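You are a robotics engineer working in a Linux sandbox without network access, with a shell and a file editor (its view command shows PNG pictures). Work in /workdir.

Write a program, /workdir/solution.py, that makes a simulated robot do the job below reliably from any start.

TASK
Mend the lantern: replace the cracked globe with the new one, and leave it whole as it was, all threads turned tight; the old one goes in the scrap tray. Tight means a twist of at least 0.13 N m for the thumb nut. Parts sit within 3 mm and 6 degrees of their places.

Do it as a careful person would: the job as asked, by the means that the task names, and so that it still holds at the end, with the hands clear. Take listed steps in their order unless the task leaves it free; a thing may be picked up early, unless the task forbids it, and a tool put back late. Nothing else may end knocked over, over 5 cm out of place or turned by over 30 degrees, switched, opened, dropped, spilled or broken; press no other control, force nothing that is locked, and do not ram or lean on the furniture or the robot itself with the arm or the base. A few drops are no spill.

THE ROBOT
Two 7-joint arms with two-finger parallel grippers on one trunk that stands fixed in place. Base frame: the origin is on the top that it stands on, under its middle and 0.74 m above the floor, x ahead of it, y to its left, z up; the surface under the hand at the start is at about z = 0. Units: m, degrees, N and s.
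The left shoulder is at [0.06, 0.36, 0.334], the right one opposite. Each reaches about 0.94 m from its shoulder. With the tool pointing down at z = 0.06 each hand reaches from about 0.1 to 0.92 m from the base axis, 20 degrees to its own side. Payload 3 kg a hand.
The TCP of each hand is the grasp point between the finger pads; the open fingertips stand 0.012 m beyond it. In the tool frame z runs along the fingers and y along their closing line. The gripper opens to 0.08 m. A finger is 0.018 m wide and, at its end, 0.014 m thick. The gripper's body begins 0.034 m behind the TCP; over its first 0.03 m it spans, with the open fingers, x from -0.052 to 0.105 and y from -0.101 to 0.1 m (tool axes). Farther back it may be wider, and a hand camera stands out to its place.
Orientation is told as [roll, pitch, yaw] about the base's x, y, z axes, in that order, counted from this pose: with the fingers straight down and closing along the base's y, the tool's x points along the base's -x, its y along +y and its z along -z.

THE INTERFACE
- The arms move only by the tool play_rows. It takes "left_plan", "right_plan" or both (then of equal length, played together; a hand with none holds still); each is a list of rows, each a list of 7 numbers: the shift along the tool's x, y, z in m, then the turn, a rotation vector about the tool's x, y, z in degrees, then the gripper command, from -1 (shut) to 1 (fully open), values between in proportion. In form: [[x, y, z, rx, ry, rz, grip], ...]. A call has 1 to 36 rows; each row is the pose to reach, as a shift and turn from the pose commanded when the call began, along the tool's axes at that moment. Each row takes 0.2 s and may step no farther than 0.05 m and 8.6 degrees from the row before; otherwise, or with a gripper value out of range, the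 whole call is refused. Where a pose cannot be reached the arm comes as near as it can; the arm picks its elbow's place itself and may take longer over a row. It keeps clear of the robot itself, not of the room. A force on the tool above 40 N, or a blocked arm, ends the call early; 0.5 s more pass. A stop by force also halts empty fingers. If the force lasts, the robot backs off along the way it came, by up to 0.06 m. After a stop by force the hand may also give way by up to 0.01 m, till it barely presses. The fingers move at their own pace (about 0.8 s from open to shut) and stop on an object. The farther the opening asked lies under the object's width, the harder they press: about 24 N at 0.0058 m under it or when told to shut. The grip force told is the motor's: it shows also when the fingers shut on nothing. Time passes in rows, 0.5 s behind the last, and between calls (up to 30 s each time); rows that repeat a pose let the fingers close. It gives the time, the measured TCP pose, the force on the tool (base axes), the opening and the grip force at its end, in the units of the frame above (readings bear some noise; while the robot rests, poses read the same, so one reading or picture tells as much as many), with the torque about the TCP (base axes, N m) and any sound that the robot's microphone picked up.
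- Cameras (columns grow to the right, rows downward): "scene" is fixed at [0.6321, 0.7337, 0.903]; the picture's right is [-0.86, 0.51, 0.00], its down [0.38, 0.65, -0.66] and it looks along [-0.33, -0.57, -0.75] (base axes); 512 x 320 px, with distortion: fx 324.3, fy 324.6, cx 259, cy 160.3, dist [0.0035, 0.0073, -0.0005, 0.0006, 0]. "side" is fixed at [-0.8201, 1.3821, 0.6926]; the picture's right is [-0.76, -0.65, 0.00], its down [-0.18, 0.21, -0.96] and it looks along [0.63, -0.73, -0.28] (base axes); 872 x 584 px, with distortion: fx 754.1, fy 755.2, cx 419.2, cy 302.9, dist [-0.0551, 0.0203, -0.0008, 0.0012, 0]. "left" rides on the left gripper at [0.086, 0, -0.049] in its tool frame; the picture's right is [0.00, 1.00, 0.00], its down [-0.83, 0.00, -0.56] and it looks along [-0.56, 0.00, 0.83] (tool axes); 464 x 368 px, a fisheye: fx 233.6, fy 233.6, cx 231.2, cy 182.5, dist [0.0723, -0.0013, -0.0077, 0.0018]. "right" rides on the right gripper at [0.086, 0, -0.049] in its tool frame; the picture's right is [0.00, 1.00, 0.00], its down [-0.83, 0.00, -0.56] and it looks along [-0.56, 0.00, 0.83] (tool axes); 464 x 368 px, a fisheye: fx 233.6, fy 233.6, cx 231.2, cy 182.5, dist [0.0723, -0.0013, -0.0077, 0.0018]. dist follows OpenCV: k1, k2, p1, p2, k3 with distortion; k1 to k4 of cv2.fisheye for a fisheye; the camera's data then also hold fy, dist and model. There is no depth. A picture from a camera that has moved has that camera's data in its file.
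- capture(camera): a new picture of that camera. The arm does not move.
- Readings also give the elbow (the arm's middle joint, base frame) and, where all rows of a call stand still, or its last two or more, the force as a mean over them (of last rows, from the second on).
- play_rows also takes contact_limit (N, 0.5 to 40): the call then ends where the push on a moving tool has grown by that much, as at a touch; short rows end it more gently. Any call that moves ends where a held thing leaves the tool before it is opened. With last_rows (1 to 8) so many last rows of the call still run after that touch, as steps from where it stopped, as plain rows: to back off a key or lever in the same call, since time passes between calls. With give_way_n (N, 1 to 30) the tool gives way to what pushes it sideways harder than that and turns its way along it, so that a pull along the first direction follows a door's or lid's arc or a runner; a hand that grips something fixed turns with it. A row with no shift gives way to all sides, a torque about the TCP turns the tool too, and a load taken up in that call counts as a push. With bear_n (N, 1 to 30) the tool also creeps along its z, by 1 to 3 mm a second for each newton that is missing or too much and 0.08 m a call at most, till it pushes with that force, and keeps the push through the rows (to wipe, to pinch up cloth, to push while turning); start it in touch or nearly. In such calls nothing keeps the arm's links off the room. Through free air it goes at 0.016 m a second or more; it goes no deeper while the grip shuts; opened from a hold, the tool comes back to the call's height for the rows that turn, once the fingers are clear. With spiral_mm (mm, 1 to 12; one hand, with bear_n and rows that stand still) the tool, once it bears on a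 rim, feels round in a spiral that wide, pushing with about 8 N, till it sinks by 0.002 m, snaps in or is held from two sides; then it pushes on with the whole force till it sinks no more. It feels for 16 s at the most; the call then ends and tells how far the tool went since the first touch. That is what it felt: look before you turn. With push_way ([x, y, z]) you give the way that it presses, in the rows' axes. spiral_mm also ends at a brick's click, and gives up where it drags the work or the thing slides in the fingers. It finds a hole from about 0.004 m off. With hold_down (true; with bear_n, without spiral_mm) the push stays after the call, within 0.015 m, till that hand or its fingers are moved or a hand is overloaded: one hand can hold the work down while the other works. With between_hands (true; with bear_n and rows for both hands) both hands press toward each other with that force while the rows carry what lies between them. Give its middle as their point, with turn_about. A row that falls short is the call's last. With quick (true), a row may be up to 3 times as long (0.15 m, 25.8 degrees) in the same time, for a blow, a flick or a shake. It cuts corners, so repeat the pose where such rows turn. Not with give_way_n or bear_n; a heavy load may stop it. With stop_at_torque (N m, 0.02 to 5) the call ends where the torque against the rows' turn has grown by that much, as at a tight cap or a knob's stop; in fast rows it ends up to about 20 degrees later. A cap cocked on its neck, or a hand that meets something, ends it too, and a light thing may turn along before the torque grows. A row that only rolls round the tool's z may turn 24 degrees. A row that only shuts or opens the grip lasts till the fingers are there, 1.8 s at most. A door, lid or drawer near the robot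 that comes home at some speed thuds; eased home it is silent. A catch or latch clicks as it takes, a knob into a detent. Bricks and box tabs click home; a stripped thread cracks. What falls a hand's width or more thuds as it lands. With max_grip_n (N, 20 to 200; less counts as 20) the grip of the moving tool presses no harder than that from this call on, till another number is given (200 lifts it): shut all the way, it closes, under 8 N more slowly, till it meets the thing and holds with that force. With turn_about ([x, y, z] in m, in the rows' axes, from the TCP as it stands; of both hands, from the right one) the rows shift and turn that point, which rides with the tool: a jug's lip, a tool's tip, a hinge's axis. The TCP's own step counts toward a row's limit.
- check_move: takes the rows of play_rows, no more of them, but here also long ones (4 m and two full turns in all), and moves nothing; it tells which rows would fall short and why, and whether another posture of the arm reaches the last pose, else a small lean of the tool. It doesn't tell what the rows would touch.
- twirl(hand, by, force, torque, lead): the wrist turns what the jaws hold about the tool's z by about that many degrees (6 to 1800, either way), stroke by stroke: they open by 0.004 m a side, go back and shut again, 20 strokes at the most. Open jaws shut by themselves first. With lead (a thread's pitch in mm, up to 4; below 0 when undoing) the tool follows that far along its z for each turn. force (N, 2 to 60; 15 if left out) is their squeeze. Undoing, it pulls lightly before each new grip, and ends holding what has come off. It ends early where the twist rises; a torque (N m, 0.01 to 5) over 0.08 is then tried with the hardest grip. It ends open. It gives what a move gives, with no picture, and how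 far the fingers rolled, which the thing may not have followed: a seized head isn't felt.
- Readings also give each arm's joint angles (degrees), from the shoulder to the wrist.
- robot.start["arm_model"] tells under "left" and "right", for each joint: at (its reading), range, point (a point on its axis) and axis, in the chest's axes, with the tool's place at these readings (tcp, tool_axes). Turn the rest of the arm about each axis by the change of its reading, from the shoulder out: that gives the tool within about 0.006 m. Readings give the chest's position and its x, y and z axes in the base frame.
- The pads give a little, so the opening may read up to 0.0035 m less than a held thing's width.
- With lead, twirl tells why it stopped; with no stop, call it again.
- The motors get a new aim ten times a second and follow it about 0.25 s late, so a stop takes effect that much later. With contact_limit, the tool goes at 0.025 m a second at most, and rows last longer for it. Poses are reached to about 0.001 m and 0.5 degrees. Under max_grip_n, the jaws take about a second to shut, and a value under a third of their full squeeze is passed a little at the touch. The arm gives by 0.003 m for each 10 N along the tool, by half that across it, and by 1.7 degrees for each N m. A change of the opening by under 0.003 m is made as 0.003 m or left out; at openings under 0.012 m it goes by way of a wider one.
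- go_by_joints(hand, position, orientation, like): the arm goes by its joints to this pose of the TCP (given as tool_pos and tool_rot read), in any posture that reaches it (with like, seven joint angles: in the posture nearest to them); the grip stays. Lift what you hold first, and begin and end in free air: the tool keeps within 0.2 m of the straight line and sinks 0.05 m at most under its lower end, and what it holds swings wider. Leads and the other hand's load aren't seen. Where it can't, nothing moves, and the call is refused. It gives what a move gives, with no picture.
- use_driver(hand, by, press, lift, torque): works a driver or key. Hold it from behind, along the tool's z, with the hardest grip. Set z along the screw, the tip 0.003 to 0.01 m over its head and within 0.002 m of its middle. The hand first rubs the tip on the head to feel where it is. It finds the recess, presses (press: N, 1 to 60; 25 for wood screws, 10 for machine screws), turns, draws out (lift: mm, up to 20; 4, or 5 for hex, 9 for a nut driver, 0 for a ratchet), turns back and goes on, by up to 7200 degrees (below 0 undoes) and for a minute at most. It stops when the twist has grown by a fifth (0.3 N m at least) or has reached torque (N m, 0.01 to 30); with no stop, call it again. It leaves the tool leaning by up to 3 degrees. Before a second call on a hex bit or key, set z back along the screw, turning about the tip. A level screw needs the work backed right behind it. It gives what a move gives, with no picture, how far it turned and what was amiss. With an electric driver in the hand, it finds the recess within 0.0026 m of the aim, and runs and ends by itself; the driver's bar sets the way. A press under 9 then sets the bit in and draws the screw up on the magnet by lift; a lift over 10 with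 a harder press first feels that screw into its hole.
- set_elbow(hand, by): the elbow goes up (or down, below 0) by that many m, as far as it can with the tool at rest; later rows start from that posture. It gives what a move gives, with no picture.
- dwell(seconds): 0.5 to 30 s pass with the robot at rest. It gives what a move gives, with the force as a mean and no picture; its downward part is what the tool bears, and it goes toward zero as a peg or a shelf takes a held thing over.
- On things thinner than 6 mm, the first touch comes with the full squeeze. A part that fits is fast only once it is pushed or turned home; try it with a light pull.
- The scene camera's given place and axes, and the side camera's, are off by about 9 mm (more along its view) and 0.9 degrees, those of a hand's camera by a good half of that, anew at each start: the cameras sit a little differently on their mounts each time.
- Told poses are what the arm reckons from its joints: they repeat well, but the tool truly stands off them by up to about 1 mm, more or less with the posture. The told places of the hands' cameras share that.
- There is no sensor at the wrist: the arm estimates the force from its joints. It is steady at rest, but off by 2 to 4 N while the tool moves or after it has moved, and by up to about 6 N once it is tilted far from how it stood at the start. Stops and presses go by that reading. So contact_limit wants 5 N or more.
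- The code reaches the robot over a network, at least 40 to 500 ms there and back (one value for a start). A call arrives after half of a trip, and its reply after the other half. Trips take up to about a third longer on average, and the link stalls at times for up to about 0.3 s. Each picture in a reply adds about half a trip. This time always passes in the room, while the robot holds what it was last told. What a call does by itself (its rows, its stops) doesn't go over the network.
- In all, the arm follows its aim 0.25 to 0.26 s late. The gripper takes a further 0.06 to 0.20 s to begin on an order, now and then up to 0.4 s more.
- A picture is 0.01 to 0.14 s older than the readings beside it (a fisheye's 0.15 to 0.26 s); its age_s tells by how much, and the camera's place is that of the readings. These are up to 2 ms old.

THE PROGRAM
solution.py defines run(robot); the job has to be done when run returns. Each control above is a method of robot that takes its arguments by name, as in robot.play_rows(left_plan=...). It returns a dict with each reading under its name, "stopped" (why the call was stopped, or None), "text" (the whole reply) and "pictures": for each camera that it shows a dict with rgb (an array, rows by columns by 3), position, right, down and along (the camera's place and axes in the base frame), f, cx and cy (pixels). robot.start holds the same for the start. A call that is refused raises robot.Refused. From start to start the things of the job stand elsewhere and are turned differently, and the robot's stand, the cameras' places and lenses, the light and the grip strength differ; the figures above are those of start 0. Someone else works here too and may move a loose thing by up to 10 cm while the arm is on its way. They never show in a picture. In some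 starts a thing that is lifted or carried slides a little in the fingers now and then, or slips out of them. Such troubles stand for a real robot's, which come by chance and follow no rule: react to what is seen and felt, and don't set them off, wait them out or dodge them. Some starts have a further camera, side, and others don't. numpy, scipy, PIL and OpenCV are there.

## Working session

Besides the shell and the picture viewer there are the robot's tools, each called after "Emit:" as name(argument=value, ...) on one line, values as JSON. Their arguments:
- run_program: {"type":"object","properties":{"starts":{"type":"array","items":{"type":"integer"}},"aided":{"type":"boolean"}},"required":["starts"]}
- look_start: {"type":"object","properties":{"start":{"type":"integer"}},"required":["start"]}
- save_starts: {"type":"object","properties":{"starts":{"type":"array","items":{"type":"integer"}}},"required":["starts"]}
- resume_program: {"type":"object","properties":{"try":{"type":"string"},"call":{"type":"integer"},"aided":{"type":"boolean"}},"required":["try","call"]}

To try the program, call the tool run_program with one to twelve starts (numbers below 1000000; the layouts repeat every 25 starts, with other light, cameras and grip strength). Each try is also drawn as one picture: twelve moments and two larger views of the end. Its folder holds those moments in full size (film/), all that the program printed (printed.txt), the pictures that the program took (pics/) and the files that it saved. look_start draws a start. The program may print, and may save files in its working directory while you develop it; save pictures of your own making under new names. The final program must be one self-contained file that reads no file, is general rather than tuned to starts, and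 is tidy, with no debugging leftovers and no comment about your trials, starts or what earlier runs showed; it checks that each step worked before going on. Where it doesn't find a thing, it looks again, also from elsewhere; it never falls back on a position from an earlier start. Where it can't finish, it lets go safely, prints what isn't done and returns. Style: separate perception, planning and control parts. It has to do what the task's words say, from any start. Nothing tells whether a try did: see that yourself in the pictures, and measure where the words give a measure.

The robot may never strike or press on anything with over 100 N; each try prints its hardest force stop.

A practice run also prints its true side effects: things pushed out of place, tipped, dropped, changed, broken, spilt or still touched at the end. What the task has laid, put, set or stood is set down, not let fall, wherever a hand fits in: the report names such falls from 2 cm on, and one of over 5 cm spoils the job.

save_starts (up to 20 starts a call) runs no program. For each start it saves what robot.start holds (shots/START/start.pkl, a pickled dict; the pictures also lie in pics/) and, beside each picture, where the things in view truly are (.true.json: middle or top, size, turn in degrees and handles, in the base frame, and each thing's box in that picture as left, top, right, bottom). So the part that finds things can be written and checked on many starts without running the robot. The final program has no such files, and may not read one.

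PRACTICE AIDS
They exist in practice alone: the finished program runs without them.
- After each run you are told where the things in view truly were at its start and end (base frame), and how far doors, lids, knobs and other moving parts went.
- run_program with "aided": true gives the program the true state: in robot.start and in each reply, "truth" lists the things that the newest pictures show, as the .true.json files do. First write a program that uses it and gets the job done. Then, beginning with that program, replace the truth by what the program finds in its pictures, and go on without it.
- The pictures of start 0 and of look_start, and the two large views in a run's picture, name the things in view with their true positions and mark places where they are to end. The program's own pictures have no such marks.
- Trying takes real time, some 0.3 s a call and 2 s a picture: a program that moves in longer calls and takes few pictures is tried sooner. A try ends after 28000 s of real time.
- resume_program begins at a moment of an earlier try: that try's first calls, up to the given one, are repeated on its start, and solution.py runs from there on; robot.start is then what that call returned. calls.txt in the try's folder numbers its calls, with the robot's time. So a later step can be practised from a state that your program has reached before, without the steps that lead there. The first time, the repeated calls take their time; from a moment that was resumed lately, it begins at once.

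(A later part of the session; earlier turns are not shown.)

```bash
cd /workdir; cat src/40_planning.py
```

```text
# ---------------------------------------------------------------- planning

SPACE_CORNER = np.array([-0.5, -1.1, -0.02])
SPACE_CELL = 0.02
SPACE_SHAPE = (76, 111, 60)
LOOK_RISE = 0.06        # a look pose lies so far above the grasp
LOOK_BACK = 0.04        # and, for tilted fingers, so far behind it
ENTRY_HEIGHT = 0.24     # no joint move ends lower than this
OVER_ROD = 0.212        # height of a part's foot while it is carried over the lantern
OVER_TABLE = 0.055      # and while it is carried over the table or the tray
BESIDE = 0.125          # so far from the rod a part goes from the one height to the other
ROOM = 0.012            # least clearance of a planned move
OWN_ROOM, ARMS_ROOM = 0.012, 0.018    # what the robot adds to that within an arm, and between the arms
JOINT_ROOM = 7.
LEAST_FREEDOM = 0.004
LEAST_SWING = 50.       # of the hand over the nut
SLACKS = (1., 0.5, 0.25)    # the shares of these margins that are tried in turn
ANY_TURN = np.arange(-180., 181., 15)


def other(hand):
    return HANDS[hand == 'left']


def ball_gaps(a, a_radii, b, b_radii):
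    """The least gap between two sets of balls, for each of n postures."""
    a, b = a.astype(np.float32), b.astype(np.float32)
    squares = (a * a).sum(-1)[:, :, None] + (b * b).sum(-1)[:, None] - 2 * a @ b.transpose(0, 2, 1)
    return (np.sqrt(np.abs(squares)) - np.float32(a_radii[:, None] + b_radii)).min((1, 2))


class World:
    """What stands on the table: the clutter as a height map, the things as upright cylinders."""

    def __init__(self, heights, top):
        self.feet = {}
        self.lying = {}     # the heading and lean of the axes of parts that have fallen
        self.inside = map_distance(~top)
        self.open = top & (map_distance(heights == 0) < 0.035) & (trunk_distance(map_points()) > 0)
        cells = np.moveaxis(np.indices(SPACE_SHAPE), 0, -1) * SPACE_CELL + SPACE_CORNER
        self.field = trunk_distance(cells)
        for height in np.unique(heights[heights > 0]):
            across = map_lookup(map_distance(heights >= height), cells[:, :, 0])
            self.field = np.minimum(self.field, np.hypot(across[..., None], np.maximum(cells[..., 2] - height, 0)) - 0.01)

    def changed(self, feet):
        """The same world with these things elsewhere, or gone (None)."""
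        world = copy(self)
        world.feet = {thing: foot for thing, foot in (self.feet | feet).items() if foot is not None}
        return world

    def distance(self, points):
        """Distance of points from the clutter and the trunk."""
        index = np.moveaxis((points - SPACE_CORNER) / SPACE_CELL, -1, 0)
        return ndimage.map_coordinates(self.field, index, order=1, mode='nearest')

    def extent(self, thing):
        """The radius and height of the room that a thing takes."""
        if thing not in self.lying:
            return thing.radius, thing.height
        return np.hypot(thing.radius, thing.height / 2), max(2 * thing.radius, thing.height)

    def way_out(self, part):
        """The small first step that frees a part which stands close to something fixed."""
        foot = self.feet[part]
        if LANTERN in self.things_at(foot):
            return np.zeros(3)
        steps = np.concatenate([length * level(np.arange(0., 360., 30)) for length in np.arange(0, 0.031, 0.005)])
        room = self.distance(foot + steps + 0.07 * UP) - part.radius
        step = steps[np.argmax(np.minimum(room, ROOM + 0.003) - 0.1 * np.linalg.norm(steps, axis=1))]
        return step + 0.005 * UP * step.any()

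    def things_at(self, point):
        """The things that stand on this spot, one on top of the other."""
        return [thing for thing, foot in self.feet.items() if np.hypot(*(foot - point)[:2]) < 0.035]

    def stack(self, thing):
        """The feet of all that stands on the same spot as this thing."""
        return {part: self.feet[part] for part in self.things_at(self.feet[thing])}

    def others(self, things):
        """The other things, with their feet."""
        return [(thing, foot) for thing, foot in self.feet.items() if thing not in things]

    def riders(self, part):
        """The things that go along when the part is lifted, itself included."""
        stack = self.things_at(self.feet[part])
        return [part] + [REFLECTOR] * (part in (OLD_GLOBE, NEW_GLOBE) and REFLECTOR in stack)

    def clearance(self, hand, joints, idle=REST, skip=(), load=None):
        """The least room round the arm in each posture.

        idle is the other arm's posture, skip lists things to leave out, load is (part, grasp) of what is held.
        """
        balls, tcp = arm_balls(hand, joints)
        moving, radii = balls[:, 4:], BALL_RADIUS[4:]
        links, wrist, shoulder = (BALL_LINK > 0) & (BALL_LINK < 7), slice(23, None), slice(0, 9)
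        rooms = [(self.distance(moving) - radii).min(1),
                 (balls[:, links, 2] - BALL_RADIUS[links]).min(1),
                 ball_gaps(balls[:, wrist], BALL_RADIUS[wrist], balls[:, shoulder], BALL_RADIUS[shoulder]) - OWN_ROOM,
                 ball_gaps(moving, radii, arm_balls(other(hand), idle)[0], BALL_RADIUS) - ARMS_ROOM]
        if load:
            part, grasp = load
            rooms += [self.distance(tcp + (rise - grasp.height) * UP) - part.radius for rise in (0.01, part.height)]
        for thing, foot in self.feet.items():
            if thing not in skip:
                radius, top = np.add(self.extent(thing), (0, foot[2]))
                across = np.maximum(np.linalg.norm(moving[..., :2] - foot[:2], axis=-1) - radius, 0)
                rooms.append((np.hypot(across, np.maximum(moving[..., 2] - top, 0)) - radii).min(1))
                if load:
                    across = np.linalg.norm(tcp[:, :2] - foot[:2], axis=-1) - radius - part.radius
                    rooms.append(np.where(tcp[:, 2] - grasp.height - top > ROOM, 1, across))
        return np.min(rooms, 0)

    def free_spots(self, part, lanes=()):
        """Places on the table where the part can stand, clear of all else and of the lanes (rows of x, y, z, radius)."""
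        spots = map_points()[::3, ::3].reshape(-1, 3)
        free = np.minimum(self.distance(spots + 0.02 * UP), map_lookup(self.inside, spots) - 0.02) > part.radius + 0.03
        free &= spots[:, 0] > 0.05
        for thing, foot in self.feet.items():
            if thing is not part:
                free &= np.linalg.norm(spots[:, :2] - foot[:2], axis=1) > self.extent(thing)[0] + part.radius + 0.04
        spots = spots[free]
        for x, y, z, radius in lanes:
            if z - radius < part.height + 2 * ROOM:
                spots = spots[np.hypot(spots[:, 0] - x, spots[:, 1] - y) > radius + part.radius + 2 * ROOM]
        return spots


def grasp_point(foot, heading, grasp):
    """Where the TCP is while it holds a part that stands here."""
    return foot + grasp.height * UP - grasp.short * level(heading)


def look_point(foot, heading, grasp):
    """Where the TCP is for a look at a part that it is to take, or has let go."""
    return grasp_point(foot, heading, grasp) + LOOK_RISE * UP - LOOK_BACK * grasp.tilt / 75 * level(heading)


def entry_point(point):
    """The point in free air above this one."""
    return point + np.maximum(ENTRY_HEIGHT - point[..., 2:], 0) * UP


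class Ways:
    """Many ways for one arm to do a move, followed side by side. Those that fail drop out.

    slack scales the margins that a way has to keep.
    """

    def __init__(self, world, hand, slack=1., **columns):
        self.world, self.hand, self.slack = world, hand, slack
        count = len(columns['joints'])
        self.columns = dict(room=np.ones(count), joint_room=np.full(count, 90.), freedom=np.ones(count)) | columns

    def __len__(self):
        return len(self.columns['joints'])

    def __getitem__(self, name):
        return self.columns[name]

    def take(self, index=slice(None), **columns):
        """Some of the ways, with new columns."""
        kept = {name: column[index] for name, column in self.columns.items()}
        return Ways(self.world, self.hand, self.slack, **kept | columns)

    def arrive(self, point, heading, tilt, rounds, **check):
        """The ways that get to these poses from where they are."""
        joints, miss, freedom = solve_ik(self.hand, self['joints'], point, tool_axes(heading, tilt), rounds)
        ways = self.take(joints=joints, point=point, heading=heading, tilt=tilt, freedom=np.minimum(self['freedom'], freedom),
                         joint_room=np.minimum(self['joint_room'], joint_room(joints)))
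        ways = ways.take((miss < 0.002) & (ways['joint_room'] > JOINT_ROOM * self.slack)
                         & (ways['freedom'] > LEAST_FREEDOM * self.slack))
        if len(ways):
            ways = ways.take(room=np.minimum(ways['room'], self.world.clearance(self.hand, ways['joints'], **check)))
        return ways.take(ways['room'] > ROOM * self.slack)

    def follow(self, point, turn=0., pitch=0., **check):
        """The ways that get along a straight line to these points while their heading and tilt change so much."""
        ways = self.take(shift=point - self['point'], spin=turn + np.zeros(len(self)), pitch=pitch + np.zeros(len(self)))
        steps = int(max(np.linalg.norm(ways['shift'], axis=1).max(initial=0) / 0.035,
                        np.hypot(ways['spin'], ways['pitch']).max(initial=0) / 12)) + 1
        for _ in range(steps):
            if len(ways):
                ways = ways.arrive(ways['point'] + ways['shift'] / steps, ways['heading'] + ways['spin'] / steps,
                                   ways['tilt'] + ways['pitch'] / steps, 2, **check)
        return ways

    def with_swing(self, **check):
        """The ways in which the hand has room to roll to and fro."""
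        reach = []
        for sense in (-1, 1):
            free, angle = np.ones(len(self), bool), np.zeros(len(self))
            for step in range(10, 101, 10):
                joints = self['joints'] + sense * step * np.eye(7)[6]
                if free.any():
                    free &= (joint_room(joints) > JOINT_ROOM) & (self.world.clearance(self.hand, joints, **check) > ROOM / 2)
                angle[free] = step
            reach.append(sense * angle)
        ways = self.take(hindrance=self['hindrance'] + (200 - reach[1] + reach[0]) / 50)
        return ways.take(reach[1] - reach[0] >= LEAST_SWING * self.slack)

    def free_turn(self, sense, **check):
        """How far the hand of a single way can turn on the spot in this sense."""
        ways = self
        for turn in range(0, 90, 10):
            ways = ways.follow(ways['point'], 10 * sense, **check)
            if not (len(ways) and JOINT_MIN[6] + 20 < ways['joints'][0, 6] < JOINT_MAX[6] - 20):
                return turn * sense
        return 90 * sense

    def first(self):
        return {name: column[0] for name, column in self.columns.items()}

    def merit(self):
        return (np.minimum(self['room'], 0.035) / 0.01 + np.minimum(self['joint_room'], 25) / 12
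                + np.minimum(self['freedom'], 0.02) / 0.01 - self.columns.get('hindrance', 0))

    def best(self, count, cost=0.):
        return self.take(np.argsort(cost - self.merit())[:count])


@dataclass
class Plan:
    """How a part is taken, and where it goes."""
    hand: str
    grasp: Grasp
    entry: np.ndarray           # the posture in which the hand starts down
    heading: float              # of the fingers at the grasp
    merit: float
    goal: np.ndarray = None
    exit: np.ndarray = None     # the posture in which the hand ends, over the goal
    lanes: np.ndarray = None    # the room that the arm takes at both ends


class Planner:
    """Finds ways to move parts.

    slack scales the margins that they have to keep. failed lists the parts and plans that did not work out.
    """

    def __init__(self, world, random, slack=1., failed=()):
        self.world, self.random, self.slack, self.failed = world, random, slack, failed

    def postures(self, hand, points, headings, tilt, tries, **check):
        """Postures that put the tool at one of the points, with the heading that belongs to it."""
        points, headings = np.repeat(points, tries, 0), np.repeat(headings, tries).astype(float)
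        seeds = self.random.uniform([-120, -60, -120, 60, -140, 20, -170], [120, 80, 120, 165, 140, 150, 80],
                                    (len(headings), 7))
        ways = Ways(self.world, hand, self.slack, joints=seeds)
        ways = ways.arrive(points, headings, np.full(len(ways), float(tilt)), 25, **check)
        return ways.take(np.unique(np.round(ways['joints'] / 12), axis=0, return_index=True)[1])

    def pick_ways(self, hand, part, grasp):
        """Ways to come down on the part and take hold of it."""
        foot = self.world.feet[part]
        there = self.world.things_at(foot)
        headings, tries = np.arange(0., 360., 7.5 if grasp.tilt > 45 else 15), 40
        if grasp.spin is not None:
            headings, tries = np.array([self.world.lying[part][0] + grasp.spin]), 300
        ways = self.postures(hand, grasp_point(foot, headings, grasp), headings, grasp.tilt, tries, skip=there)
        ways = ways.take(held=ways['joints'], first=ways['heading'])
        ways = ways.follow(look_point(foot, ways['heading'], grasp), skip=there)
        ways = ways.follow(entry_point(ways['point']), skip=there)
        hindrance = np.zeros(len(ways))
        for thing, plan in self.failed:
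            hindrance += 2 * (thing is part and plan.hand == hand) * (np.abs(ways['joints'] - plan.entry).max(1) < 40)
        return ways.take(entry=ways['joints'], joints=ways['held'], hindrance=hindrance,
                         point=grasp_point(foot, ways['heading'], grasp))

    def stops(self, ways, part, grasp):
        """The corners of the ways' carrying paths, as the TCP's place with the turn and the pitch up to there (n, 5, 5).

        Unless it is a high one, a path keeps low while it is not over the lantern.
        """
        foot, put = self.world.feet[part], grasp.put or grasp
        goal, turn, high = ways['goal'], ways['turn'], ways['high']
        off, onto = (LANTERN in self.world.things_at(place) for place in (foot, goal[0]))
        low = max(OVER_TABLE, 0.025 + foot[2] * (not off), 0.025 + goal[0, 2] * (not onto))
        first, second = ((np.where(over, OVER_ROD, low) + put.height)[:, None] * UP
                         for over in (off | high & (not onto), np.full(len(high), onto)))
        near = np.minimum(BESIDE / (1e-6 + np.linalg.norm((goal - foot) * LEVEL, axis=1)), 1)
        share = np.where(high, not onto, near if off else 1 - near * onto)
        early = np.where(high, not onto, not off) * turn
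        out = ways['point'] + self.world.way_out(part)
        end = grasp_point(goal, ways['heading'] + turn, put) * LEVEL
        bend = (out + share[:, None] * (end - out)) * LEVEL
        points = np.stack([out, out * LEVEL + first, bend + first, bend + second, end + second], 1)
        turns = np.column_stack([0 * turn, 0 * turn, early, 0 * turn, turn - early])
        return np.dstack([points, turns, np.outer(put.tilt - ways['tilt'], [0, 0, 1, 0, 0])])

    def carry_ways(self, ways, part, grasp, goals, turns, count):
        """Ways on from a hold of the part: up, across to one of the goals, down and away."""
        foot, put = self.world.feet[part], grasp.put or grasp
        there, carried = self.world.things_at(foot), self.world.riders(part)
        which, goal, turn, high = np.indices((len(ways), len(goals), len(turns), 2)).reshape(4, -1)
        length = np.linalg.norm(goals[goal, :2] - foot[:2], axis=1) / 0.12 + np.abs(turns[turn]) / 120
        effort = length + high * (1.5 + length / 2)
        chosen = np.argsort(length + high + 1.5 * np.log(self.random.exponential(size=len(effort))))[:count]
        ways = ways.take(which[chosen], goal=goals[goal[chosen]], turn=turns[turn[chosen]], high=high[chosen] > 0,
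                         effort=effort[chosen])
        ways = ways.take(stops=self.stops(ways, part, grasp))
        for index in range(5):
            stop, check = ways['stops'][:, index], dict(skip=there) if index < 2 else dict(skip=carried, load=(part, put))
            ways = ways.follow(stop[:, :3], stop[:, 3], stop[:, 4], **check)
        at_goal = self.world.things_at(goals[0]) + carried
        ways = ways.follow(grasp_point(ways['goal'], ways['heading'], put), skip=at_goal, load=(part, put))
        ways = ways.take(placed=ways['joints'])
        ways = ways.follow(look_point(ways['goal'], ways['heading'], put), skip=at_goal)
        return ways.follow(entry_point(ways['point']), skip=at_goal)

    def all_ways(self, part, grasps, goals, turns=ANY_TURN):
        """For each grasp and hand that can take the part to one of the goals, the ways to do so."""
        for grasp in grasps if len(goals) else ():
            for hand in HANDS:
                ways = self.pick_ways(hand, part, grasp)
                if len(ways):
                    ways = self.carry_ways(ways.best(80), part, grasp, np.array(goals), np.array(turns, float), 2000)
                if len(ways):
                    yield grasp, ways

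    def transfer(self, part, grasps, goals, postures, turns=ANY_TURN):
        """The best way to take the part to one of the goals, or None. postures tells how the arms stand now."""
        plans = []
        for grasp, ways in self.all_ways(part, grasps, goals, turns):
            cost = ways['effort'] + np.abs(ways['entry'] - postures[ways.hand]).max(1) / 150
            way = ways.best(1, cost).first()
            balls = arm_balls(ways.hand, np.array([way['held'], way['placed']]))[0]
            lanes = np.concatenate([balls, np.tile(BALL_RADIUS[:, None], (2, 1, 1))], 2).reshape(-1, 4)
            merit = (ways.merit() - cost).max() - abs(grasp.tilt) / 20
            plans.append(Plan(ways.hand, grasp, way['entry'], way['first'], merit, way['goal'], way['joints'], lanes))
        return max(plans, key=lambda plan: plan.merit, default=None)

    def turning(self):
        """The way to come down on the nut that leaves the most room to turn it, or None."""
        plans = []
        for hand in HANDS:
            ways = self.pick_ways(hand, NUT, NUT.fit).with_swing(skip=self.world.stack(NUT)).best(1)
            if len(ways):
                plans.append(Plan(hand, NUT.fit, ways['entry'][0], ways['first'][0], ways.merit()[0]))
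        return max(plans, key=lambda plan: plan.merit, default=None)

    def spots_in_reach(self, part, grasps, goal, spots):
        """Those of the spots from which the part could be taken to the goal."""
        planner = Planner(self.world.changed({part: goal}), self.random, self.slack)
        found = [ways['goal'][ways.merit() > ways.merit().max() - 2] for _, ways in planner.all_ways(part, grasps, spots)]
        return np.unique(np.concatenate(found), axis=0) if found else spots[:0]

    def share_out_table(self, postures):
        """A spot for each part, such that none is in the way when another goes on or off the lantern.

        The new globe keeps its place if it can.
        """
        lantern, place = self.world.feet[LANTERN], self.world.feet[NEW_GLOBE]
        for keep_place, slack in ((True, 1), (False, 1), (True, 0.5), (False, 0.5), (True, 0.5), (False, 0.5)):
            world = self.world.changed({part: None for part in self.world.feet if part.fit})
            planner, lanes, spots = Planner(world, self.random, slack), [(*place, NEW_GLOBE.radius + 0.03)], {}
            for part in (NEW_GLOBE, OLD_GLOBE, GUARD, HOOD, NUT):
                choices = [world.free_spots(part, lanes)]
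                if part is NEW_GLOBE:
                    choices = [place[None] if keep_place else planner.spots_in_reach(part, part.loose, place, choices[0])]
                if part is OLD_GLOBE:
                    tray = world.feet[TRAY] + TRAY_FLOOR * UP
                    choices.insert(0, planner.spots_in_reach(part, part.loose, tray, choices[0]))
                world.feet[part] = lantern + part.seat * UP
                plan = next(filter(None, (planner.transfer(part, [part.fit], goals, postures) for goals in choices)), None)
                if plan is None:
                    break
                spots[part] = world.feet[part] = plan.goal
                lanes += list(plan.lanes)
            else:
                return spots
        return {}

    def route(self, hand, start, goal, **check):
        """Postures that lead from start to goal, straight in the joints from each to the next; or None."""
        ends = np.array([start, goal])
        margin = min(0.03, 0.8 * self.world.clearance(hand, ends, **check).min())
        floor = min(NUT.seat + NUT.height, arm_balls(hand, ends)[0][:, 9:, 2].min() - 0.02)

        def clear(a, b):
            a, b = np.broadcast_arrays(a, b)
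            good = np.ones(len(a), bool)
            for share in self.random.permutation(np.linspace(0, 1, int(np.abs(a - b).max(initial=0) / 3) + 2)):
                if good.any():
                    joints = (a + share * (b - a))[good]
                    good[good] = ((self.world.clearance(hand, joints, **check) > margin)
                                  & (arm_balls(hand, joints)[0][:, 9:, 2].min(1) > floor))
            return good

        if clear(ends[:1], goal)[0]:
            return [goal]
        for spread in (15, 30, 45, 60, 60, 90, 90):
            vias = start + self.random.uniform(0, 1, (200, 1)) * (goal - start) + self.random.normal(0, spread, (200, 7))
            vias = np.clip(vias, JOINT_MIN + 15, JOINT_MAX - 15)
            tcp = arm_balls(hand, vias)[1]
            vias = vias[(tcp[:, 2] < 0.8) & (tcp[:, 0] > -0.1)]
            first, second = vias[clear(start, vias)], vias[clear(vias, goal)]
            pairs = np.array([(a, b) for a in first for b in second]).reshape(-1, 2, 7)
            length = np.linalg.norm(np.diff(pairs, axis=1, prepend=ends[None, :1].repeat(len(pairs), 0),
                                            append=ends[None, 1:].repeat(len(pairs), 0)), axis=2).sum(1)
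            pairs = pairs[np.argsort(length)[:150]]
            for a, b in pairs[clear(pairs[:, 0], pairs[:, 1])][:1]:
                return [a, b, goal]
        return None
```

```bash
cd /workdir; cat src/50_control.py src/52_thread.py src/60_job.py
```

```text
# ---------------------------------------------------------------- control

class Arm:
    """One arm of the robot: its readings, and moves in the base frame."""

    def __init__(self, robot, hand):
        self.robot, self.hand = robot, hand
        self.grip, self.tilt = 1., 0.
        self.read(robot.start)
        self.aim = self.point, self.axes

    def read(self, reply):
        self.point = np.array(reply[self.hand + '_tool_pos'])
        self.axes = Rotation.from_euler('xyz', reply[self.hand + '_tool_rot'], degrees=True).as_matrix() @ FINGERS_DOWN
        self.joints = np.array(reply[self.hand + '_joint angles'])
        self.force = np.array(reply[self.hand + '_contact_force'])
        self.torque = np.array(reply[self.hand + '_torque'])
        self.opening = reply[self.hand + '_opening']
        self.stopped = reply.get('stopped') or ('out of reach' in reply['text'] and 'the pose is out of reach')

    @property
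    def heading(self):
        return heading_of(self.aim[1])

    def call(self, control, aim=None, **arguments):
        """Use one of the robot's controls. aim is the pose that it should end at, if that is known."""
        try:
            reply = getattr(self.robot, control)(**arguments)
        except self.robot.Refused as refusal:
            raise Trouble(f'{control} was refused: {refusal}') from None
        self.read(reply)
        arrived = (aim and not self.stopped and np.linalg.norm(aim[0] - self.point) < 0.006
                   and np.linalg.norm(aim[1] - self.axes) < 0.04)
        self.aim = aim if arrived else (self.point, self.axes)
        if control == 'go_by_joints' or abs(tilt_of(self.aim[1]) - self.tilt) > 4:
            self.tilt = tilt_of(self.aim[1])
        return reply

    def play(self, poses, **options):
        """Go through these poses, one a row. Tells whether all were played."""
        for first in range(0, len(poses), 36):
            (origin, axes), some = self.aim, poses[first:first + 36]
            rows = [[*(axes.T @ (point - origin)), *Rotation.from_matrix(axes.T @ turned).as_rotvec(degrees=True), self.grip]
                    for point, turned in some]
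            self.call('play_rows', some[-1], **{self.hand + '_plan': np.round(rows, 6).tolist()}, **options)
            if self.stopped:
                return False
        return True

    def path(self, stops, step):
        """Poses along straight lines through the stops. Each is a point with the turn and the pitch up to there."""
        poses = [self.aim]
        for *point, turn, pitch in stops:
            origin, axes = poses[-1]
            self.tilt += pitch
            lean = Rotation.from_matrix(tool_axes(heading_of(axes), self.tilt) @ axes.T)
            count = int(max(np.linalg.norm(point - origin) / step, np.hypot(turn, np.degrees(lean.magnitude())) / 8)) + 1
            if len(stops) == 1 or count > 1 or turn or np.linalg.norm(point - origin) > 0.001:
                poses += [(origin + share * (point - origin),
                           (Rotation.from_euler('z', share * turn, degrees=True) * lean ** share).as_matrix() @ axes)
                          for share in np.arange(1, count + 1) / count]
        return poses[1:]

    def line(self, point, turn=0., step=0.03):
        return self.path([(*point, turn, 0)], step)

    def move_through(self, stops, step=0.04):
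        """Move through free air."""
        if not self.play(self.path(stops, step)) or np.linalg.norm(self.point - stops[-1][:3]) > 0.006:
            raise Trouble(f'the {self.hand} hand did not get there: {self.stopped}')

    def move(self, point, turn=0., step=0.03):
        self.move_through([(*point, turn, 0)], step)

    def feel(self, point, step, limit):
        """Move slowly till a touch. Tells whether the point was reached."""
        return self.play(self.line(point, step=step), contact_limit=limit)

    def settle(self, point):
        """Take out what the joints' friction leaves between the aim and the tool."""
        for _ in range(2):
            if np.linalg.norm(point - self.point) > 0.0005:
                self.play(self.line(self.aim[0] + point - self.point))

        letting_go = self.grip == -1 and opening > 0
        self.grip = float(np.clip(opening / 0.04 - 1, -1, 1))
        self.play([self.aim])
        if letting_go:
            self.aim = self.point, self.aim[1]

    def shut_on(self, part):
        self.set_grip(0)
        if abs(self.opening - part.width) > 0.003:
            raise Trouble(f'the fingers did not get the {part.name}')

    def withdraw(self):
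        """Open the fingers and go up into free air."""
        if self.opening < OPEN - 0.003:
            self.set_grip(OPEN)
        if self.point[2] < ENTRY_HEIGHT - 0.005:
            self.feel(entry_point(self.aim[0] + LOOK_RISE * UP), 0.005, 15)

    def go(self, postures):
        """Go through these postures by the joints, in steps so short that the arm keeps to the straight way."""
        for start, goal in zip([self.joints] + postures, postures):
            count = int(np.ceil(np.abs(goal - start).max() / 40 - 0.02))
            for share in np.arange(1, count + 1) / max(count, 1):
                joints = start + share * (goal - start)
                point, axes = tool_pose(self.hand, joints)
                angles = Rotation.from_matrix(axes @ FINGERS_DOWN).as_euler('xyz', degrees=True)
                self.call('go_by_joints', (point, axes), hand=self.hand, position=point.tolist(),
                          orientation=angles.tolist(), like=joints.tolist())
                astray = np.linalg.norm(np.subtract(*arm_balls(self.hand, [joints, self.joints])[0][:, 9:]), axis=1).max()
                if self.stopped or astray > 0.06:
                    raise Trouble(f'the {self.hand} arm did not get to its posture: {self.stopped}')

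    def roll(self, turn):
        """Turn the upright tool on the spot, in long steps."""
        point, axes = self.aim
        turns = np.linspace(0, turn, int(abs(turn) / 22) + 2)[1:]
        if not self.play([(point, axes @ Rotation.from_euler('z', -angle, degrees=True).as_matrix()) for angle in turns]):
            raise Trouble(f'the {self.hand} hand could not turn: {self.stopped}')

    def seek_hole(self):
        """Bear down lightly and feel round till the held part sinks."""
        self.play([self.aim] * 3, bear_n=7, spiral_mm=5, push_way=(self.aim[1].T @ -UP).tolist())

    def capture(self):
        """A picture from the hand's camera, taken once the arm is at rest."""
        time.sleep(0.3)
        return self.robot.capture(camera=self.hand)['pictures'][self.hand]


OFF_THREAD = THREAD + 240   # so far from its seat the nut is surely free
TIGHT = 0.13                # N m
REGRIP = NUT.width + 0.016  # the opening between two strokes


class Thread:
    """Turns the thumb nut stroke by stroke, and counts how far it is from its seat."""

    def __init__(self, handler):
        self.handler = handler
        self.undone, self.tight = 0., True
        self.arm = self.swing = self.first = None

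    def foot(self):
        """Where the nut's foot is on the rod."""
        return self.handler.world.feet[LANTERN] + (NUT.seat + LEAD * np.clip(self.undone, 0, THREAD)) * UP

    def approach(self):
        """Bring the fingers round the nut, and find the headings between which the hand can roll there."""
        handler = self.handler
        plan = next(filter(None, (handler.planner(slack).turning() for slack in SLACKS)), None)
        if plan is None:
            raise Trouble('there is no way to turn the thumb nut')
        self.arm = arm = handler.approach(NUT, plan)
        for slack in SLACKS:
            ways, there = handler.present(arm, slack), handler.world.stack(NUT)
            self.swing = [arm.heading + ways.free_turn(sense, skip=there) for sense in (-1, 1)]
            if self.span() >= LEAST_SWING * slack:
                break
        else:
            raise Trouble('there is no room to turn the thumb nut')
        self.first = arm.heading
        arm.set_grip(REGRIP)

    def span(self):
        return self.swing[1] - self.swing[0]

    def heading(self):
        """The hand's heading, counted as in the swing."""
        return self.first + wrapped(self.arm.heading - self.first)

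    def leave(self):
        self.arm.roll(self.first - self.heading())
        self.handler.leave(self.arm, NUT, NUT.fit)

    def wind_up(self, turn):
        """Bring the open fingers to a heading from which they can make this turn, and centre them on the nut."""
        arm = self.arm
        if not self.swing[0] - 2 <= self.heading() + turn <= self.swing[1] + 2:
            arm.roll(self.swing[int(turn < 0)] - self.heading())
        self.handler.check_place(arm, NUT, whole=False)
        point = grasp_point(self.foot(), 0., NUT.fit)
        arm.move(point)
        arm.settle(point)

    def stroke(self, turn, pressed=False):
        """Turn the nut, against the clock for turn > 0, and let go of it. Gives the twist that was left in the hand.

        A pressed stroke bears on the nut, so that the lantern stays put under a firm twist.
        """
        arm = self.arm
        self.wind_up(turn)
        arm.shut_on(NUT)
        if pressed:
            arm.play(arm.line(arm.aim[0] - 0.003 * UP))
            arm.play(arm.line(arm.aim[0] - 0.001 * UP, turn))
        else:
            if turn < 0:
                arm.play(arm.line(arm.aim[0] - 0.001 * UP))
            arm.roll(turn)
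        twist = arm.torque[2]
        arm.set_grip(REGRIP)
        self.undone += turn
        self.handler.world.feet[NUT] = self.foot()
        return (arm.torque[2] - twist) * np.sign(turn)

    def undo(self):
        """Loosen the nut, and run it up till it lies free on the rod's end."""
        self.approach()
        self.tight = False
        while self.undone < 80:
            self.stroke(20, pressed=True)
        while self.undone < OFF_THREAD:
            self.stroke(min(self.span(), OFF_THREAD - self.undone + 10))
        self.leave()

    def tighten(self):
        """Run the nut down till shortly before its seat, then feel for the seat and tighten in short strokes.

        A single reading of the twist may come out too low, so several firm ones have to add up.
        """
        self.approach()
        while self.undone > 100:
            self.stroke(-min(self.span(), self.undone - 90))
        twists = []
        while not self.tight:
            if self.undone < -720:
                raise Trouble('the thumb nut does not get tight')
            twists.append(self.stroke(-8 if twists else -18, pressed=True))
            if twists[0] < 0.07 or (len(twists) > 2 and max(twists[1:]) < 0.05):
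                twists = []
            firm = [twist for twist in twists if twist > 0.06]
            self.tight = len(twists) > 2 and max(twists) > TIGHT and (sum(firm) > 0.45 or len(twists) > 7)
        self.leave()


# ---------------------------------------------------------------- the job

SYMMETRY = {GUARD: 90, HOOD: 30}    # turns that leave a part as it was
MOST_STEPS, MOST_TROUBLES = 70, 15


class Job:
    """The steps of the job. Each is chosen by where the parts are, so that a failed one is taken up again."""

    def __init__(self, robot):
        self.handler = Handler(robot)
        self.thread = Thread(self.handler)
        self.spots = None

    @property
    def world(self):
        return self.handler.world

    def on_lantern(self, part):
        return part in self.world.stack(LANTERN)

    def seat(self, part):
        return self.thread.foot() if part is NUT else self.world.feet[LANTERN] + part.seat * UP

    def look_over(self):
        self.handler.survey()
        self.spots = self.handler.planner().share_out_table(self.handler.postures())

    def stage(self, part, grasps, goal):
        """Move a part to a spot from which it can be taken to the goal."""
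        for slack in SLACKS:
            spots = self.handler.planner(slack).spots_in_reach(part, grasps, goal, self.world.free_spots(part))
            if self.handler.move_part(part, part.loose, spots):
                return
        raise Trouble(f'there is no way to move the {part.name}')

    def park(self, part, grasps):
        """Move a part to the spot that is kept for it, or else to any free one. Tells whether there was a way."""
        free = self.world.free_spots(part)
        kept = [spot for spot in free if part in self.spots and np.linalg.norm(spot - self.spots[part]) < 0.022]
        return self.handler.move_part(part, grasps, kept, slacks=SLACKS[:2]) or self.handler.move_part(part, grasps, free)

    def take_off(self, part):
        if part is NUT:
            self.thread.undone -= 720    # should it not come off, it is undone some more
        if not self.park(part, [part.fit]):
            if self.on_lantern(NEW_GLOBE):
                raise Trouble(f'there is no way to take off the {part.name}')
            self.stage(NEW_GLOBE, [NEW_GLOBE.fit], self.seat(NEW_GLOBE))

    def stand_up(self, part):
        if self.on_lantern(part):
            self.take_off(part)
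        elif not self.park(part, TIPPINGS[part][self.world.lying[part][1]]):
            raise Trouble(f'there is no way to stand the {part.name} up')

    def fit(self, part):
        if part is NUT:
            self.thread.undone = THREAD
        move, goal = self.handler.move_part, self.seat(part)
        turns = ANY_TURN[(ANY_TURN + self.handler.turned[part]) % SYMMETRY.get(part, 15) == 0]
        if part is REFLECTOR and OLD_GLOBE not in self.world.stack(part):
            top = self.world.feet[OLD_GLOBE] + (REFLECTOR.seat - OLD_GLOBE.seat) * UP
            if not move(part, part.loose, [top]):
                raise Trouble('there is no way to take up the reflector')
        elif not (move(part, [part.fit], [goal], turns, SLACKS[:2]) or move(part, [part.fit], [goal])):
            self.stage(part, [part.fit], goal)

    def scrap(self):
        self.handler.missing = [TRAY]
        self.handler.seek()
        goal = self.world.feet[TRAY] + TRAY_FLOOR * UP
        if not self.handler.move_part(OLD_GLOBE, OLD_GLOBE.loose, [goal]):
            self.stage(OLD_GLOBE, OLD_GLOBE.loose, goal)

    def steps_left(self):
        """What is still to be done, in its order: each step in words and as a function."""
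        handler, steps = self.handler, []
        if self.spots is None:
            return [('find the things and mend the lantern', self.look_over)]
        if handler.load:
            return [(f'put down the {handler.load.part.name}', handler.put_away)]
        if handler.missing:
            steps.append((f'look for the {handler.missing[0].name}', handler.seek))
        steps += [(f'stand the {part.name} up', partial(self.stand_up, part)) for part in self.world.lying
                  if not (part is OLD_GLOBE and TRAY in self.world.stack(part) and self.on_lantern(REFLECTOR))]
        old = self.on_lantern(OLD_GLOBE)
        if old and self.on_lantern(NUT) and self.thread.undone < OFF_THREAD:
            steps.append(('undo the thumb nut', self.thread.undo))
        steps += [(f'take off the {part.name}', partial(self.take_off, part))
                  for part in (NUT, HOOD, GUARD, OLD_GLOBE) if old and self.on_lantern(part)]
        for part in (NEW_GLOBE, REFLECTOR, OLD_GLOBE, GUARD, HOOD, NUT):
            if part is OLD_GLOBE and TRAY not in self.world.stack(part):
                steps.append(('put the cracked globe in the tray', self.scrap))
            if part is not OLD_GLOBE and (old or not self.on_lantern(part)):
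                steps.append((f'put on the {part.name}', partial(self.fit, part)))
        if old or not self.thread.tight:
            steps.append(('tighten the thumb nut', self.thread.tighten))
        return steps

    def run(self):
        troubles = 0
        for _ in range(MOST_STEPS):
            steps = self.steps_left()
            if not steps or troubles == MOST_TROUBLES:
                break
            words, step = steps[0]
            print(words)
            try:
                step()
            except Trouble as trouble:
                print(f'  {trouble}')
                troubles += 1
                self.handler.recover()
        left = [words for words, _ in self.steps_left()]
        self.handler.finish()
        print('Not done: ' + '; '.join(left) if left else 'The lantern is mended.')


def run(robot):
    Job(robot).run()
```

```bash
cd /workdir; cat src/51_handler.py
```

```text
# Views of the table for the right hand, mirrored for the left: the camera's place, the hand's heading.
SURVEY = (((0.38, -0.45, 0.56), 180.), ((0.60, -0.28, 0.56), 90.), ((0.32, -0.12, 0.56), 150.), ((0.28, 0.10, 0.54), 100.))
AROUND = grid(0.132, 0.004)     # the shifts by which a thing may have been moved


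@dataclass
class Load:
    """What a hand has hold of."""
    arm: Arm
    part: Part
    grasp: Grasp
    stack: dict     # the feet of the part and its riders, from the part's foot
    places: list    # where it came from, and where it was to go

    def foot(self):
        """Where the part's foot is, if it has not slid."""
        return self.arm.point - grasp_point(0, self.arm.heading, self.grasp)

    def gone(self):
        return self.arm.opening < self.part.width - 0.005 or 'left the tool' in str(self.arm.stopped)


class Handler:
    """Looks at parts and moves them, and keeps track of where they are."""

    def __init__(self, robot):
        self.arms = {hand: Arm(robot, hand) for hand in HANDS}
        self.random = np.random.default_rng(0)
        unknown = np.all([np.linalg.norm(map_points() - ARM_FOOT * m, axis=-1) > 0.19 for m in MIRROR.values()], 0)
        self.world = World(TALL * unknown, unknown)
        self.sight = None
        self.load = None
        self.missing = []                                # things that are not known to be at their places
        self.turned = dict.fromkeys(WHOLE + (NEW_GLOBE,), 0.)
        self.attempt, self.failed = None, []             # parts with their plans

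    def planner(self, slack=1.):
        return Planner(self.world, self.random, slack, self.failed)

    def postures(self):
        return {hand: arm.joints for hand, arm in self.arms.items()}

    def present(self, arm, slack):
        """The arm as it stands, as the one way to go on from."""
        return Ways(self.world, arm.hand, slack, joints=arm.joints[None], point=arm.aim[0][None],
                    heading=np.array([arm.heading]), tilt=np.array([arm.tilt]))

    # Moves that keep clear of what is known

    def by_joints(self, arm, goal):
        route = self.planner().route(arm.hand, arm.joints, goal, idle=self.arms[other(arm.hand)].joints)
        if route is None:
            raise Trouble(f'there is no way for the {arm.hand} arm')
        arm.go(route)

    def rest(self, arm):
        if np.linalg.norm(arm.point - tool_pose(arm.hand, REST)[0]) > 0.03:
            self.by_joints(arm, REST)

    def travel(self, arm, goal):
        """Put the other arm out of the way and take this one to a posture."""
        self.rest(self.arms[other(arm.hand)])
        self.by_joints(arm, goal)

    def check_way(self, arm, point, turn=0., **check):
        if not len(self.present(arm, 0.02).follow(point[None], turn, **check)):
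            raise Trouble(f'the way of the {arm.hand} hand is not free')

    def glide(self, arm, point, turn=0., step=0.03, **check):
        """Move the tool along a straight line."""
        self.check_way(arm, point, turn, **check)
        arm.move(point, turn, step)

    # Looking

    def picture_from(self, arm, points, headings, tilt):
        """A picture from one of these poses of the tool; None if the arm gets to none."""
        ways = self.planner().postures(arm.hand, points, headings, tilt, 200)
        for joints in ways.best(3, np.abs(ways['joints'] - arm.joints).max(1) / 40)['joints']:
            try:
                self.travel(arm, joints)
                return arm.capture()
            except Trouble as trouble:
                print(f'  {trouble}')
        return None

    def look_round(self, scatter):
        """Views of the whole table, from about the usual places."""
        pictures = {hand: [] for hand in HANDS}
        for hand in HANDS[::-1]:
            for place, heading in SURVEY:
                heading *= MIRROR[hand][1]
                place = place * MIRROR[hand] + self.random.uniform(-scatter, scatter, 3) * LEVEL
                point = place - tool_axes(heading, CAMERA_TILT) @ CAMERA
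                picture = self.picture_from(self.arms[hand], [point], [heading], CAMERA_TILT)
                pictures[hand] += [picture] if picture else []
        if not (self.sight or all(pictures.values())):
            raise Trouble('the hands cannot look over the table')
        self.sight = self.sight or Sight(pictures)
        return [self.sight.view(hand, picture) for hand, some in pictures.items() for picture in some]

    def survey(self):
        """Find the lantern, the tray and the new globe, and map all else."""
        for arm in self.arms.values():
            arm.move(np.append(arm.point[:2], 0.48))
        views = []
        for scatter in (0., 0.08, 0.15):
            views += self.look_round(scatter)
            top, feet = table_top(views), {}
            for stack in ({part: part.seat * UP for part in WHOLE}, {TRAY: 0 * UP}, {NEW_GLOBE: 0 * UP}):
                shift = self.sight.search(views, stack, top, feet.items())
                if shift is None:
                    print(f'  the {next(iter(stack)).name} is not to be seen')
                    break
                feet |= shifted(stack, shift)
            else:
                self.world = World(clutter_heights(views, top, feet), top).changed(feet)
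                return
        raise Trouble('not all things of the job are to be seen')

    def look(self, arm):
        return self.sight.view(arm.hand, arm.capture(), arm.opening)

    def look_down(self, place):
        """A list with a view from above the place, or from near there. It is empty if no hand gets there."""
        headings = np.arange(0., 360., 30)
        for aside, height in ((0., 0.34), (0.1, 0.36), (0.15, 0.45)):
            eyes = place * LEVEL + height * UP - aside * level(headings)
            for arm in sorted(self.arms.values(), key=lambda arm: np.linalg.norm(arm.point - place)):
                picture = self.picture_from(arm, eyes - tool_axes(headings, CAMERA_TILT) @ CAMERA, headings, CAMERA_TILT)
                if picture:
                    return [self.sight.view(arm.hand, picture)]
        return []

    def locate(self, view, thing, whole=True):
        """Correct the place of a thing and of all on the same spot. Gives those that the view does not show."""
        if thing in self.world.lying:
            return [] if self.confirm([view], thing, self.world.feet[thing]) else [thing]
        spot = self.world.stack(thing)
        stack = {part: foot for part, foot in spot.items() if part not in self.world.lying}
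        shift = self.sight.find([view], stack, AROUND, self.world.others(spot))
        if shift is None:
            return [part for part in stack if not part.fit][:1] or list(stack)
        self.world.feet |= shifted(spot, shift * LEVEL)
        top = max(stack, key=lambda part: stack[part][2] + part.height * (part is not ROD))
        return [top] if whole and top.fit and len(stack) > 1 and not self.sight.shows(view, shifted(stack, shift), top) else []

    def check_place(self, arm, thing, whole=True):
        """See that a thing is about where it should be, and correct its place."""
        before = self.world.feet[thing]
        self.missing = self.locate(self.look(arm), thing, whole)
        if self.missing:
            raise Trouble(f'the {self.missing[0].name} is not to be seen')
        if np.linalg.norm(self.world.feet[thing] - before) > 0.02:
            raise Trouble(f'the {thing.name} has been moved')

    # Finding what is missing

    def poses(self, views, part, places, grain):
        """How the part may rest at these places of the table, or on what is near them, the likeliest first."""
        feet, others = self.world.feet, self.world.others(self.missing + [part])
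        found = self.sight.find_fallen([view.without(others) for view in views], part, places[apart(places, others)],
                                       (0, *TIPPINGS[part]), grain)
        base = {REFLECTOR: OLD_GLOBE, HOOD: None, NUT: None}.get(part, LANTERN)
        if base and base not in self.world.lying and np.linalg.norm(places - feet[base] * LEVEL, axis=1).min(initial=1) < 0.03:
            seat = feet[base] + (part.seat - base.seat) * UP
            places = np.concatenate([seat + grid(0.021, 0.003) + rise * UP for rise in (0, 0.008)])
            found += self.sight.find_fallen(views, part, places, (0, 10), grain)
        return [pose for _, pose in sorted(found, key=lambda entry: -entry[0])]

    def confirm(self, views, part, place):
        """Note how the part rests, if these close views show it near the place."""
        world, poses = self.world, self.poses(views, part, place * LEVEL + grid(0.03, 0.003), 'fine')
        if not poses:
            return False
        place, (heading, lean) = poses[0][:3], poses[0][3:]
        world.lying.pop(part, None)
        if place[2] > 0.03:
            world.feet[part] = place + (part.fit.height - part.height / 2) * np.sin(np.radians(lean)) * level(heading)
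        else:
            world.feet[part] = place * LEVEL + TRAY_FLOOR * UP * (TRAY in world.things_at(place))
        if lean > 45 or LANTERN in world.things_at(place):
            world.lying[part] = heading, min(TIPPINGS[part], key=lambda rest: abs(rest - lean))
        return True

    def trace(self, views, thing):
        """Search the views for a thing, and take a closer look where it seems to be. Tells whether it is there."""
        world, seen = self.world, []
        if not thing.fit:
            stack = shifted(world.stack(thing), -world.feet[thing])
            shift = self.sight.search(views, stack, world.open, world.others(stack))
            world.feet |= {} if shift is None else shifted(stack, shift)
            return shift is not None
        for pose in self.poses(views, thing, covered(views, world.open), 'coarse'):
            if len(seen) < 3 and all(np.linalg.norm(pose[:2] - place[:2]) > 0.03 for place in seen):
                seen.append(pose[:3])
                if self.confirm(self.look_down(pose[:3]), thing, pose[:3]):
                    return True
        return False

    def seek(self):
        """Look for the first thing that is missing: from above its last place, then all over the table."""
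        thing = self.missing[0]
        views = self.look_down(self.world.feet[thing])
        if views and thing not in self.world.lying and (len(self.world.stack(thing)) > 1 or not thing.fit):
            if not self.locate(views[0], thing):
                self.missing = [part for part in self.missing if part not in self.world.stack(thing)]
                return
        for scatter in (0., 0.1, None):
            if views and self.trace(views, thing):
                self.missing.remove(thing)
                return
            views = self.look_round(scatter) if scatter is not None else []
        raise Trouble(f'the {thing.name} is nowhere to be seen')

    # Taking

    def close_in(self, arm, entry, thing, grasp, rise=0.):
        """Go to a posture over a thing, down to where the hand looks at it, and correct its place.

        The grasp is that of a part whose foot is so far above the thing's.
        """
        self.travel(arm, entry)
        if arm.point[2] > look_point(self.world.feet[thing] + rise * UP, arm.heading, grasp)[2] + 0.03:
            self.check_place(arm, thing, whole=False)
            self.glide(arm, look_point(self.world.feet[thing] + rise * UP, arm.heading, grasp), skip=self.world.stack(thing))
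        self.check_place(arm, thing)

    def approach(self, part, plan):
        """Bring the open fingers round the part. Gives the arm."""
        arm, grasp, feet = self.arms[plan.hand], plan.grasp, self.world.feet
        there, lie, turn = self.world.stack(part), self.world.lying.get(part), 0.
        self.attempt = part, plan
        self.close_in(arm, plan.entry, part, grasp)
        if grasp.spin is not None:
            heading, lean = self.world.lying.get(part, (0, 0))
            turn = (heading - lie[0] + 90) % 180 - 90 if lean == 90 else wrapped(heading - lie[0]) * (lean < 180)
            if lean != lie[1] or abs(turn) > 20:
                raise Trouble(f'the {part.name} lies otherwise than it seemed')
        point, above = (place(feet[part], arm.heading + turn, grasp) for place in (grasp_point, look_point))
        self.check_way(arm, point, turn, skip=there)
        arm.move(point + 0.7 * (above - point), turn)
        if not (arm.feel(point, 0.005, 12) or np.linalg.norm(arm.point - point) < 0.003):
            raise Trouble(f'the fingers met something on their way to the {part.name}')
        arm.settle(point)
        return arm

    def take(self, part, plan):
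        arm, world = self.approach(part, plan), self.world
        arm.shut_on(part)
        foot = world.feet[part]
        self.load = Load(arm, part, plan.grasp, {thing: world.feet.pop(thing) - foot for thing in world.riders(part)}, [foot])
        for thing in self.load.stack:
            world.lying.pop(thing, None)

    def way_on(self, goals, turns):
        """The best way to take the load to one of the goals, or None."""
        load = self.load
        world = self.world.changed(shifted(load.stack, load.foot()))
        for slack in (*SLACKS, 0.1) if len(goals) else ():
            ways = Planner(world, self.random, slack).carry_ways(self.present(load.arm, slack), load.part, load.grasp,
                                                                 np.array(goals), np.array(turns), 500)
            if len(ways):
                return ways.best(1, ways['effort']).first()
        return None

    def check_load(self):
        if self.load.gone():
            raise Trouble(f'the {self.load.part.name} has slipped out of the fingers')

    def draw_off(self, point):
        """Lift the load off the rod, and see at first that the lantern stays behind."""
        arm, part = self.load.arm, self.load.part
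        start = arm.aim[0]
        free = arm.feel(start + 0.014 * UP, 0.005, 12)
        self.check_load()
        if not free or part is NUT and self.sight.raised(self.look(arm).without([(NUT, self.load.foot())]), self.world.stack(LANTERN)):
            arm.move(start, step=0.002)
            raise Trouble(f'the {part.name} does not come off')
        self.check_load()
        arm.move(point)

    # Placing

    def right_load(self):
        """See how the load sits in the fingers. If it has slid, allow for that. Tells whether it had."""
        load, arm = self.load, self.load.arm
        foot = load.foot()
        shift, lean = self.sight.hold(self.look(arm), shifted(load.stack, foot))
        if np.linalg.norm(shift) < 0.003 and abs(lean) < 3:
            return False
        self.glide(arm, arm.aim[0] + 0.008 * UP, step=0.01, skip=self.world.things_at(foot))
        arm.tilt -= lean
        load.grasp = Grasp(arm.tilt, load.grasp.height - shift[2], load.grasp.short + shift @ level(arm.heading))
        return True

    def sink(self, goal, meeting):
        """Lower the load till it is borne, slowly where it meets the lantern or its goal. Gives the gap that is left."""
        arm, rise = self.load.arm, self.load.grasp.height
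        stages = ((meeting, 0.005), (meeting - 0.012, 0.002), (goal[2] + 0.004, 0.005))
        stages = [(height, step, 12) for height, step in stages if height > goal[2] + 0.003] + [(goal[2] - 0.006, 0.0008, 8)]
        for height, step, limit in stages:
            if height + rise < arm.aim[0][2] - 0.0005:
                arrived = arm.feel(np.append(arm.aim[0][:2], height + rise), step, limit)
                self.check_load()
                if not arrived:
                    return self.load.foot()[2] - goal[2]
        raise Trouble(f'nothing bears the {self.load.part.name}')

    def lower(self, goal, beneath):
        """Set the load on its goal. Where it stops short, see whether it has slid, or else feel for the hole."""
        load, arm, gaps = self.load, self.load.arm, [1.]
        fits = any(thing is not TRAY for thing in beneath)
        meeting = load.part.meets + 0.004 if LANTERN in beneath else goal[2] + 0.012 * fits
        moved = fits
        for _ in range(6):
            if moved:
                point = grasp_point(np.append(goal[:2], load.foot()[2]), arm.heading, load.grasp)
                self.glide(arm, point, step=0.005, skip=beneath)
                arm.settle(point)
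            gaps.append(self.sink(goal, meeting))
            if gaps[-1] < 0.004 or not fits and gaps[-2] - 0.002 < gaps[-1] < 0.025:
                return
            moved = fits and self.right_load()
            if fits and not moved and load.foot()[2] < meeting:
                arm.seek_hole()
        raise Trouble(f'the {load.part.name} does not go down')

    def leave(self, arm, part, grasp):
        """Let go of a part, see that it stands where it should, and go up."""
        there = self.world.stack(part)
        arm.set_grip(OPEN)
        self.glide(arm, look_point(self.world.feet[part], arm.heading, grasp), skip=there)
        if part not in self.missing:
            self.check_place(arm, part)
        self.glide(arm, entry_point(arm.aim[0]), skip=there)

    def carry(self, way):
        """Take the load to its goal, set it there and let go. A part that was tipped has to be looked for anew."""
        load, goal, stops = self.load, way['goal'], way['stops']
        tipped, beneath = load.grasp.put, self.world.things_at(goal)
        load.places.append(goal)
        if LANTERN in self.world.things_at(load.foot()):
            self.draw_off(stops[1, :3])
            stops = stops[2:]
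        load.grasp = load.grasp.put or load.grasp
        self.turned[load.part] += way['turn']
        load.arm.move_through(stops)
        self.lower(goal, beneath)
        self.world.feet |= shifted(load.stack, goal)
        self.load, self.missing = None, [load.part] if tipped else []
        self.leave(load.arm, load.part, load.grasp)

    def move_part(self, part, grasps, goals, turns=ANY_TURN, slacks=SLACKS):
        """Take a part to one of the goals. Tells whether there was a way.

        Each hand has its own small error, so the one that is to fit a part first looks for itself at what it goes on.
        """
        plan = next(filter(None, (self.planner(slack).transfer(part, grasps, goals, self.postures(), turns) for slack in slacks)), None)
        if plan is None:
            return False
        arm, feet, goal = self.arms[plan.hand], self.world.feet, plan.goal
        for base in [thing for thing in self.world.things_at(goal) if thing not in (TRAY, part)][:1]:
            self.attempt = part, plan
            self.close_in(arm, plan.exit, base, plan.grasp, goal[2] - feet[base][2])
            self.glide(arm, entry_point(arm.aim[0]), skip=self.world.stack(base))
            goal, goals = np.append(feet[base][:2], goal[2]), []
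        self.take(part, plan)
        way = self.way_on([goal], turns) or self.way_on([goal, *goals], ANY_TURN)
        if way is None:
            raise Trouble(f'there is no way on for the {part.name}')
        self.carry(way)
        return True

    # After a trouble

    def put_away(self):
        """Set the load down where it came from, or else on any free spot."""
        origin = self.load.places[0]
        back = [origin] * (LANTERN not in self.world.things_at(origin))
        way = self.way_on(back, ANY_TURN) or self.way_on(self.world.free_spots(self.load.part), ANY_TURN)
        if way is None:
            raise Trouble(f'there is no way to put the {self.load.part.name} down')
        self.carry(way)

    def recover(self):
        """Account for a load that has slipped out or has not left its place, and get empty hands into free air."""
        load = self.load
        if self.attempt and not (load and load.gone()):
            self.failed.append(self.attempt)
        if load and (load.gone() or np.linalg.norm(load.foot() - load.places[0]) < 0.003):
            under = [place for place in load.places if np.linalg.norm((load.foot() - place) * LEVEL) < 0.035]
            self.world.feet |= shifted(load.stack, under[0] if under else load.foot() * LEVEL)
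            self.load, self.missing = None, list(load.stack)
        self.attempt = None
        for arm in () if self.load else self.arms.values():
            with suppress(Trouble):
                arm.withdraw()

    def finish(self):
        """Set down what is still held, and take the hands out of the way."""
        if self.load:
            with suppress(Trouble):
                self.load.arm.feel(self.load.arm.aim[0] - (self.load.foot()[2] + 0.006) * UP, 0.002, 8)
            self.load = None
            self.recover()
        for arm in self.arms.values():
            with suppress(Trouble):
                self.rest(arm)
```

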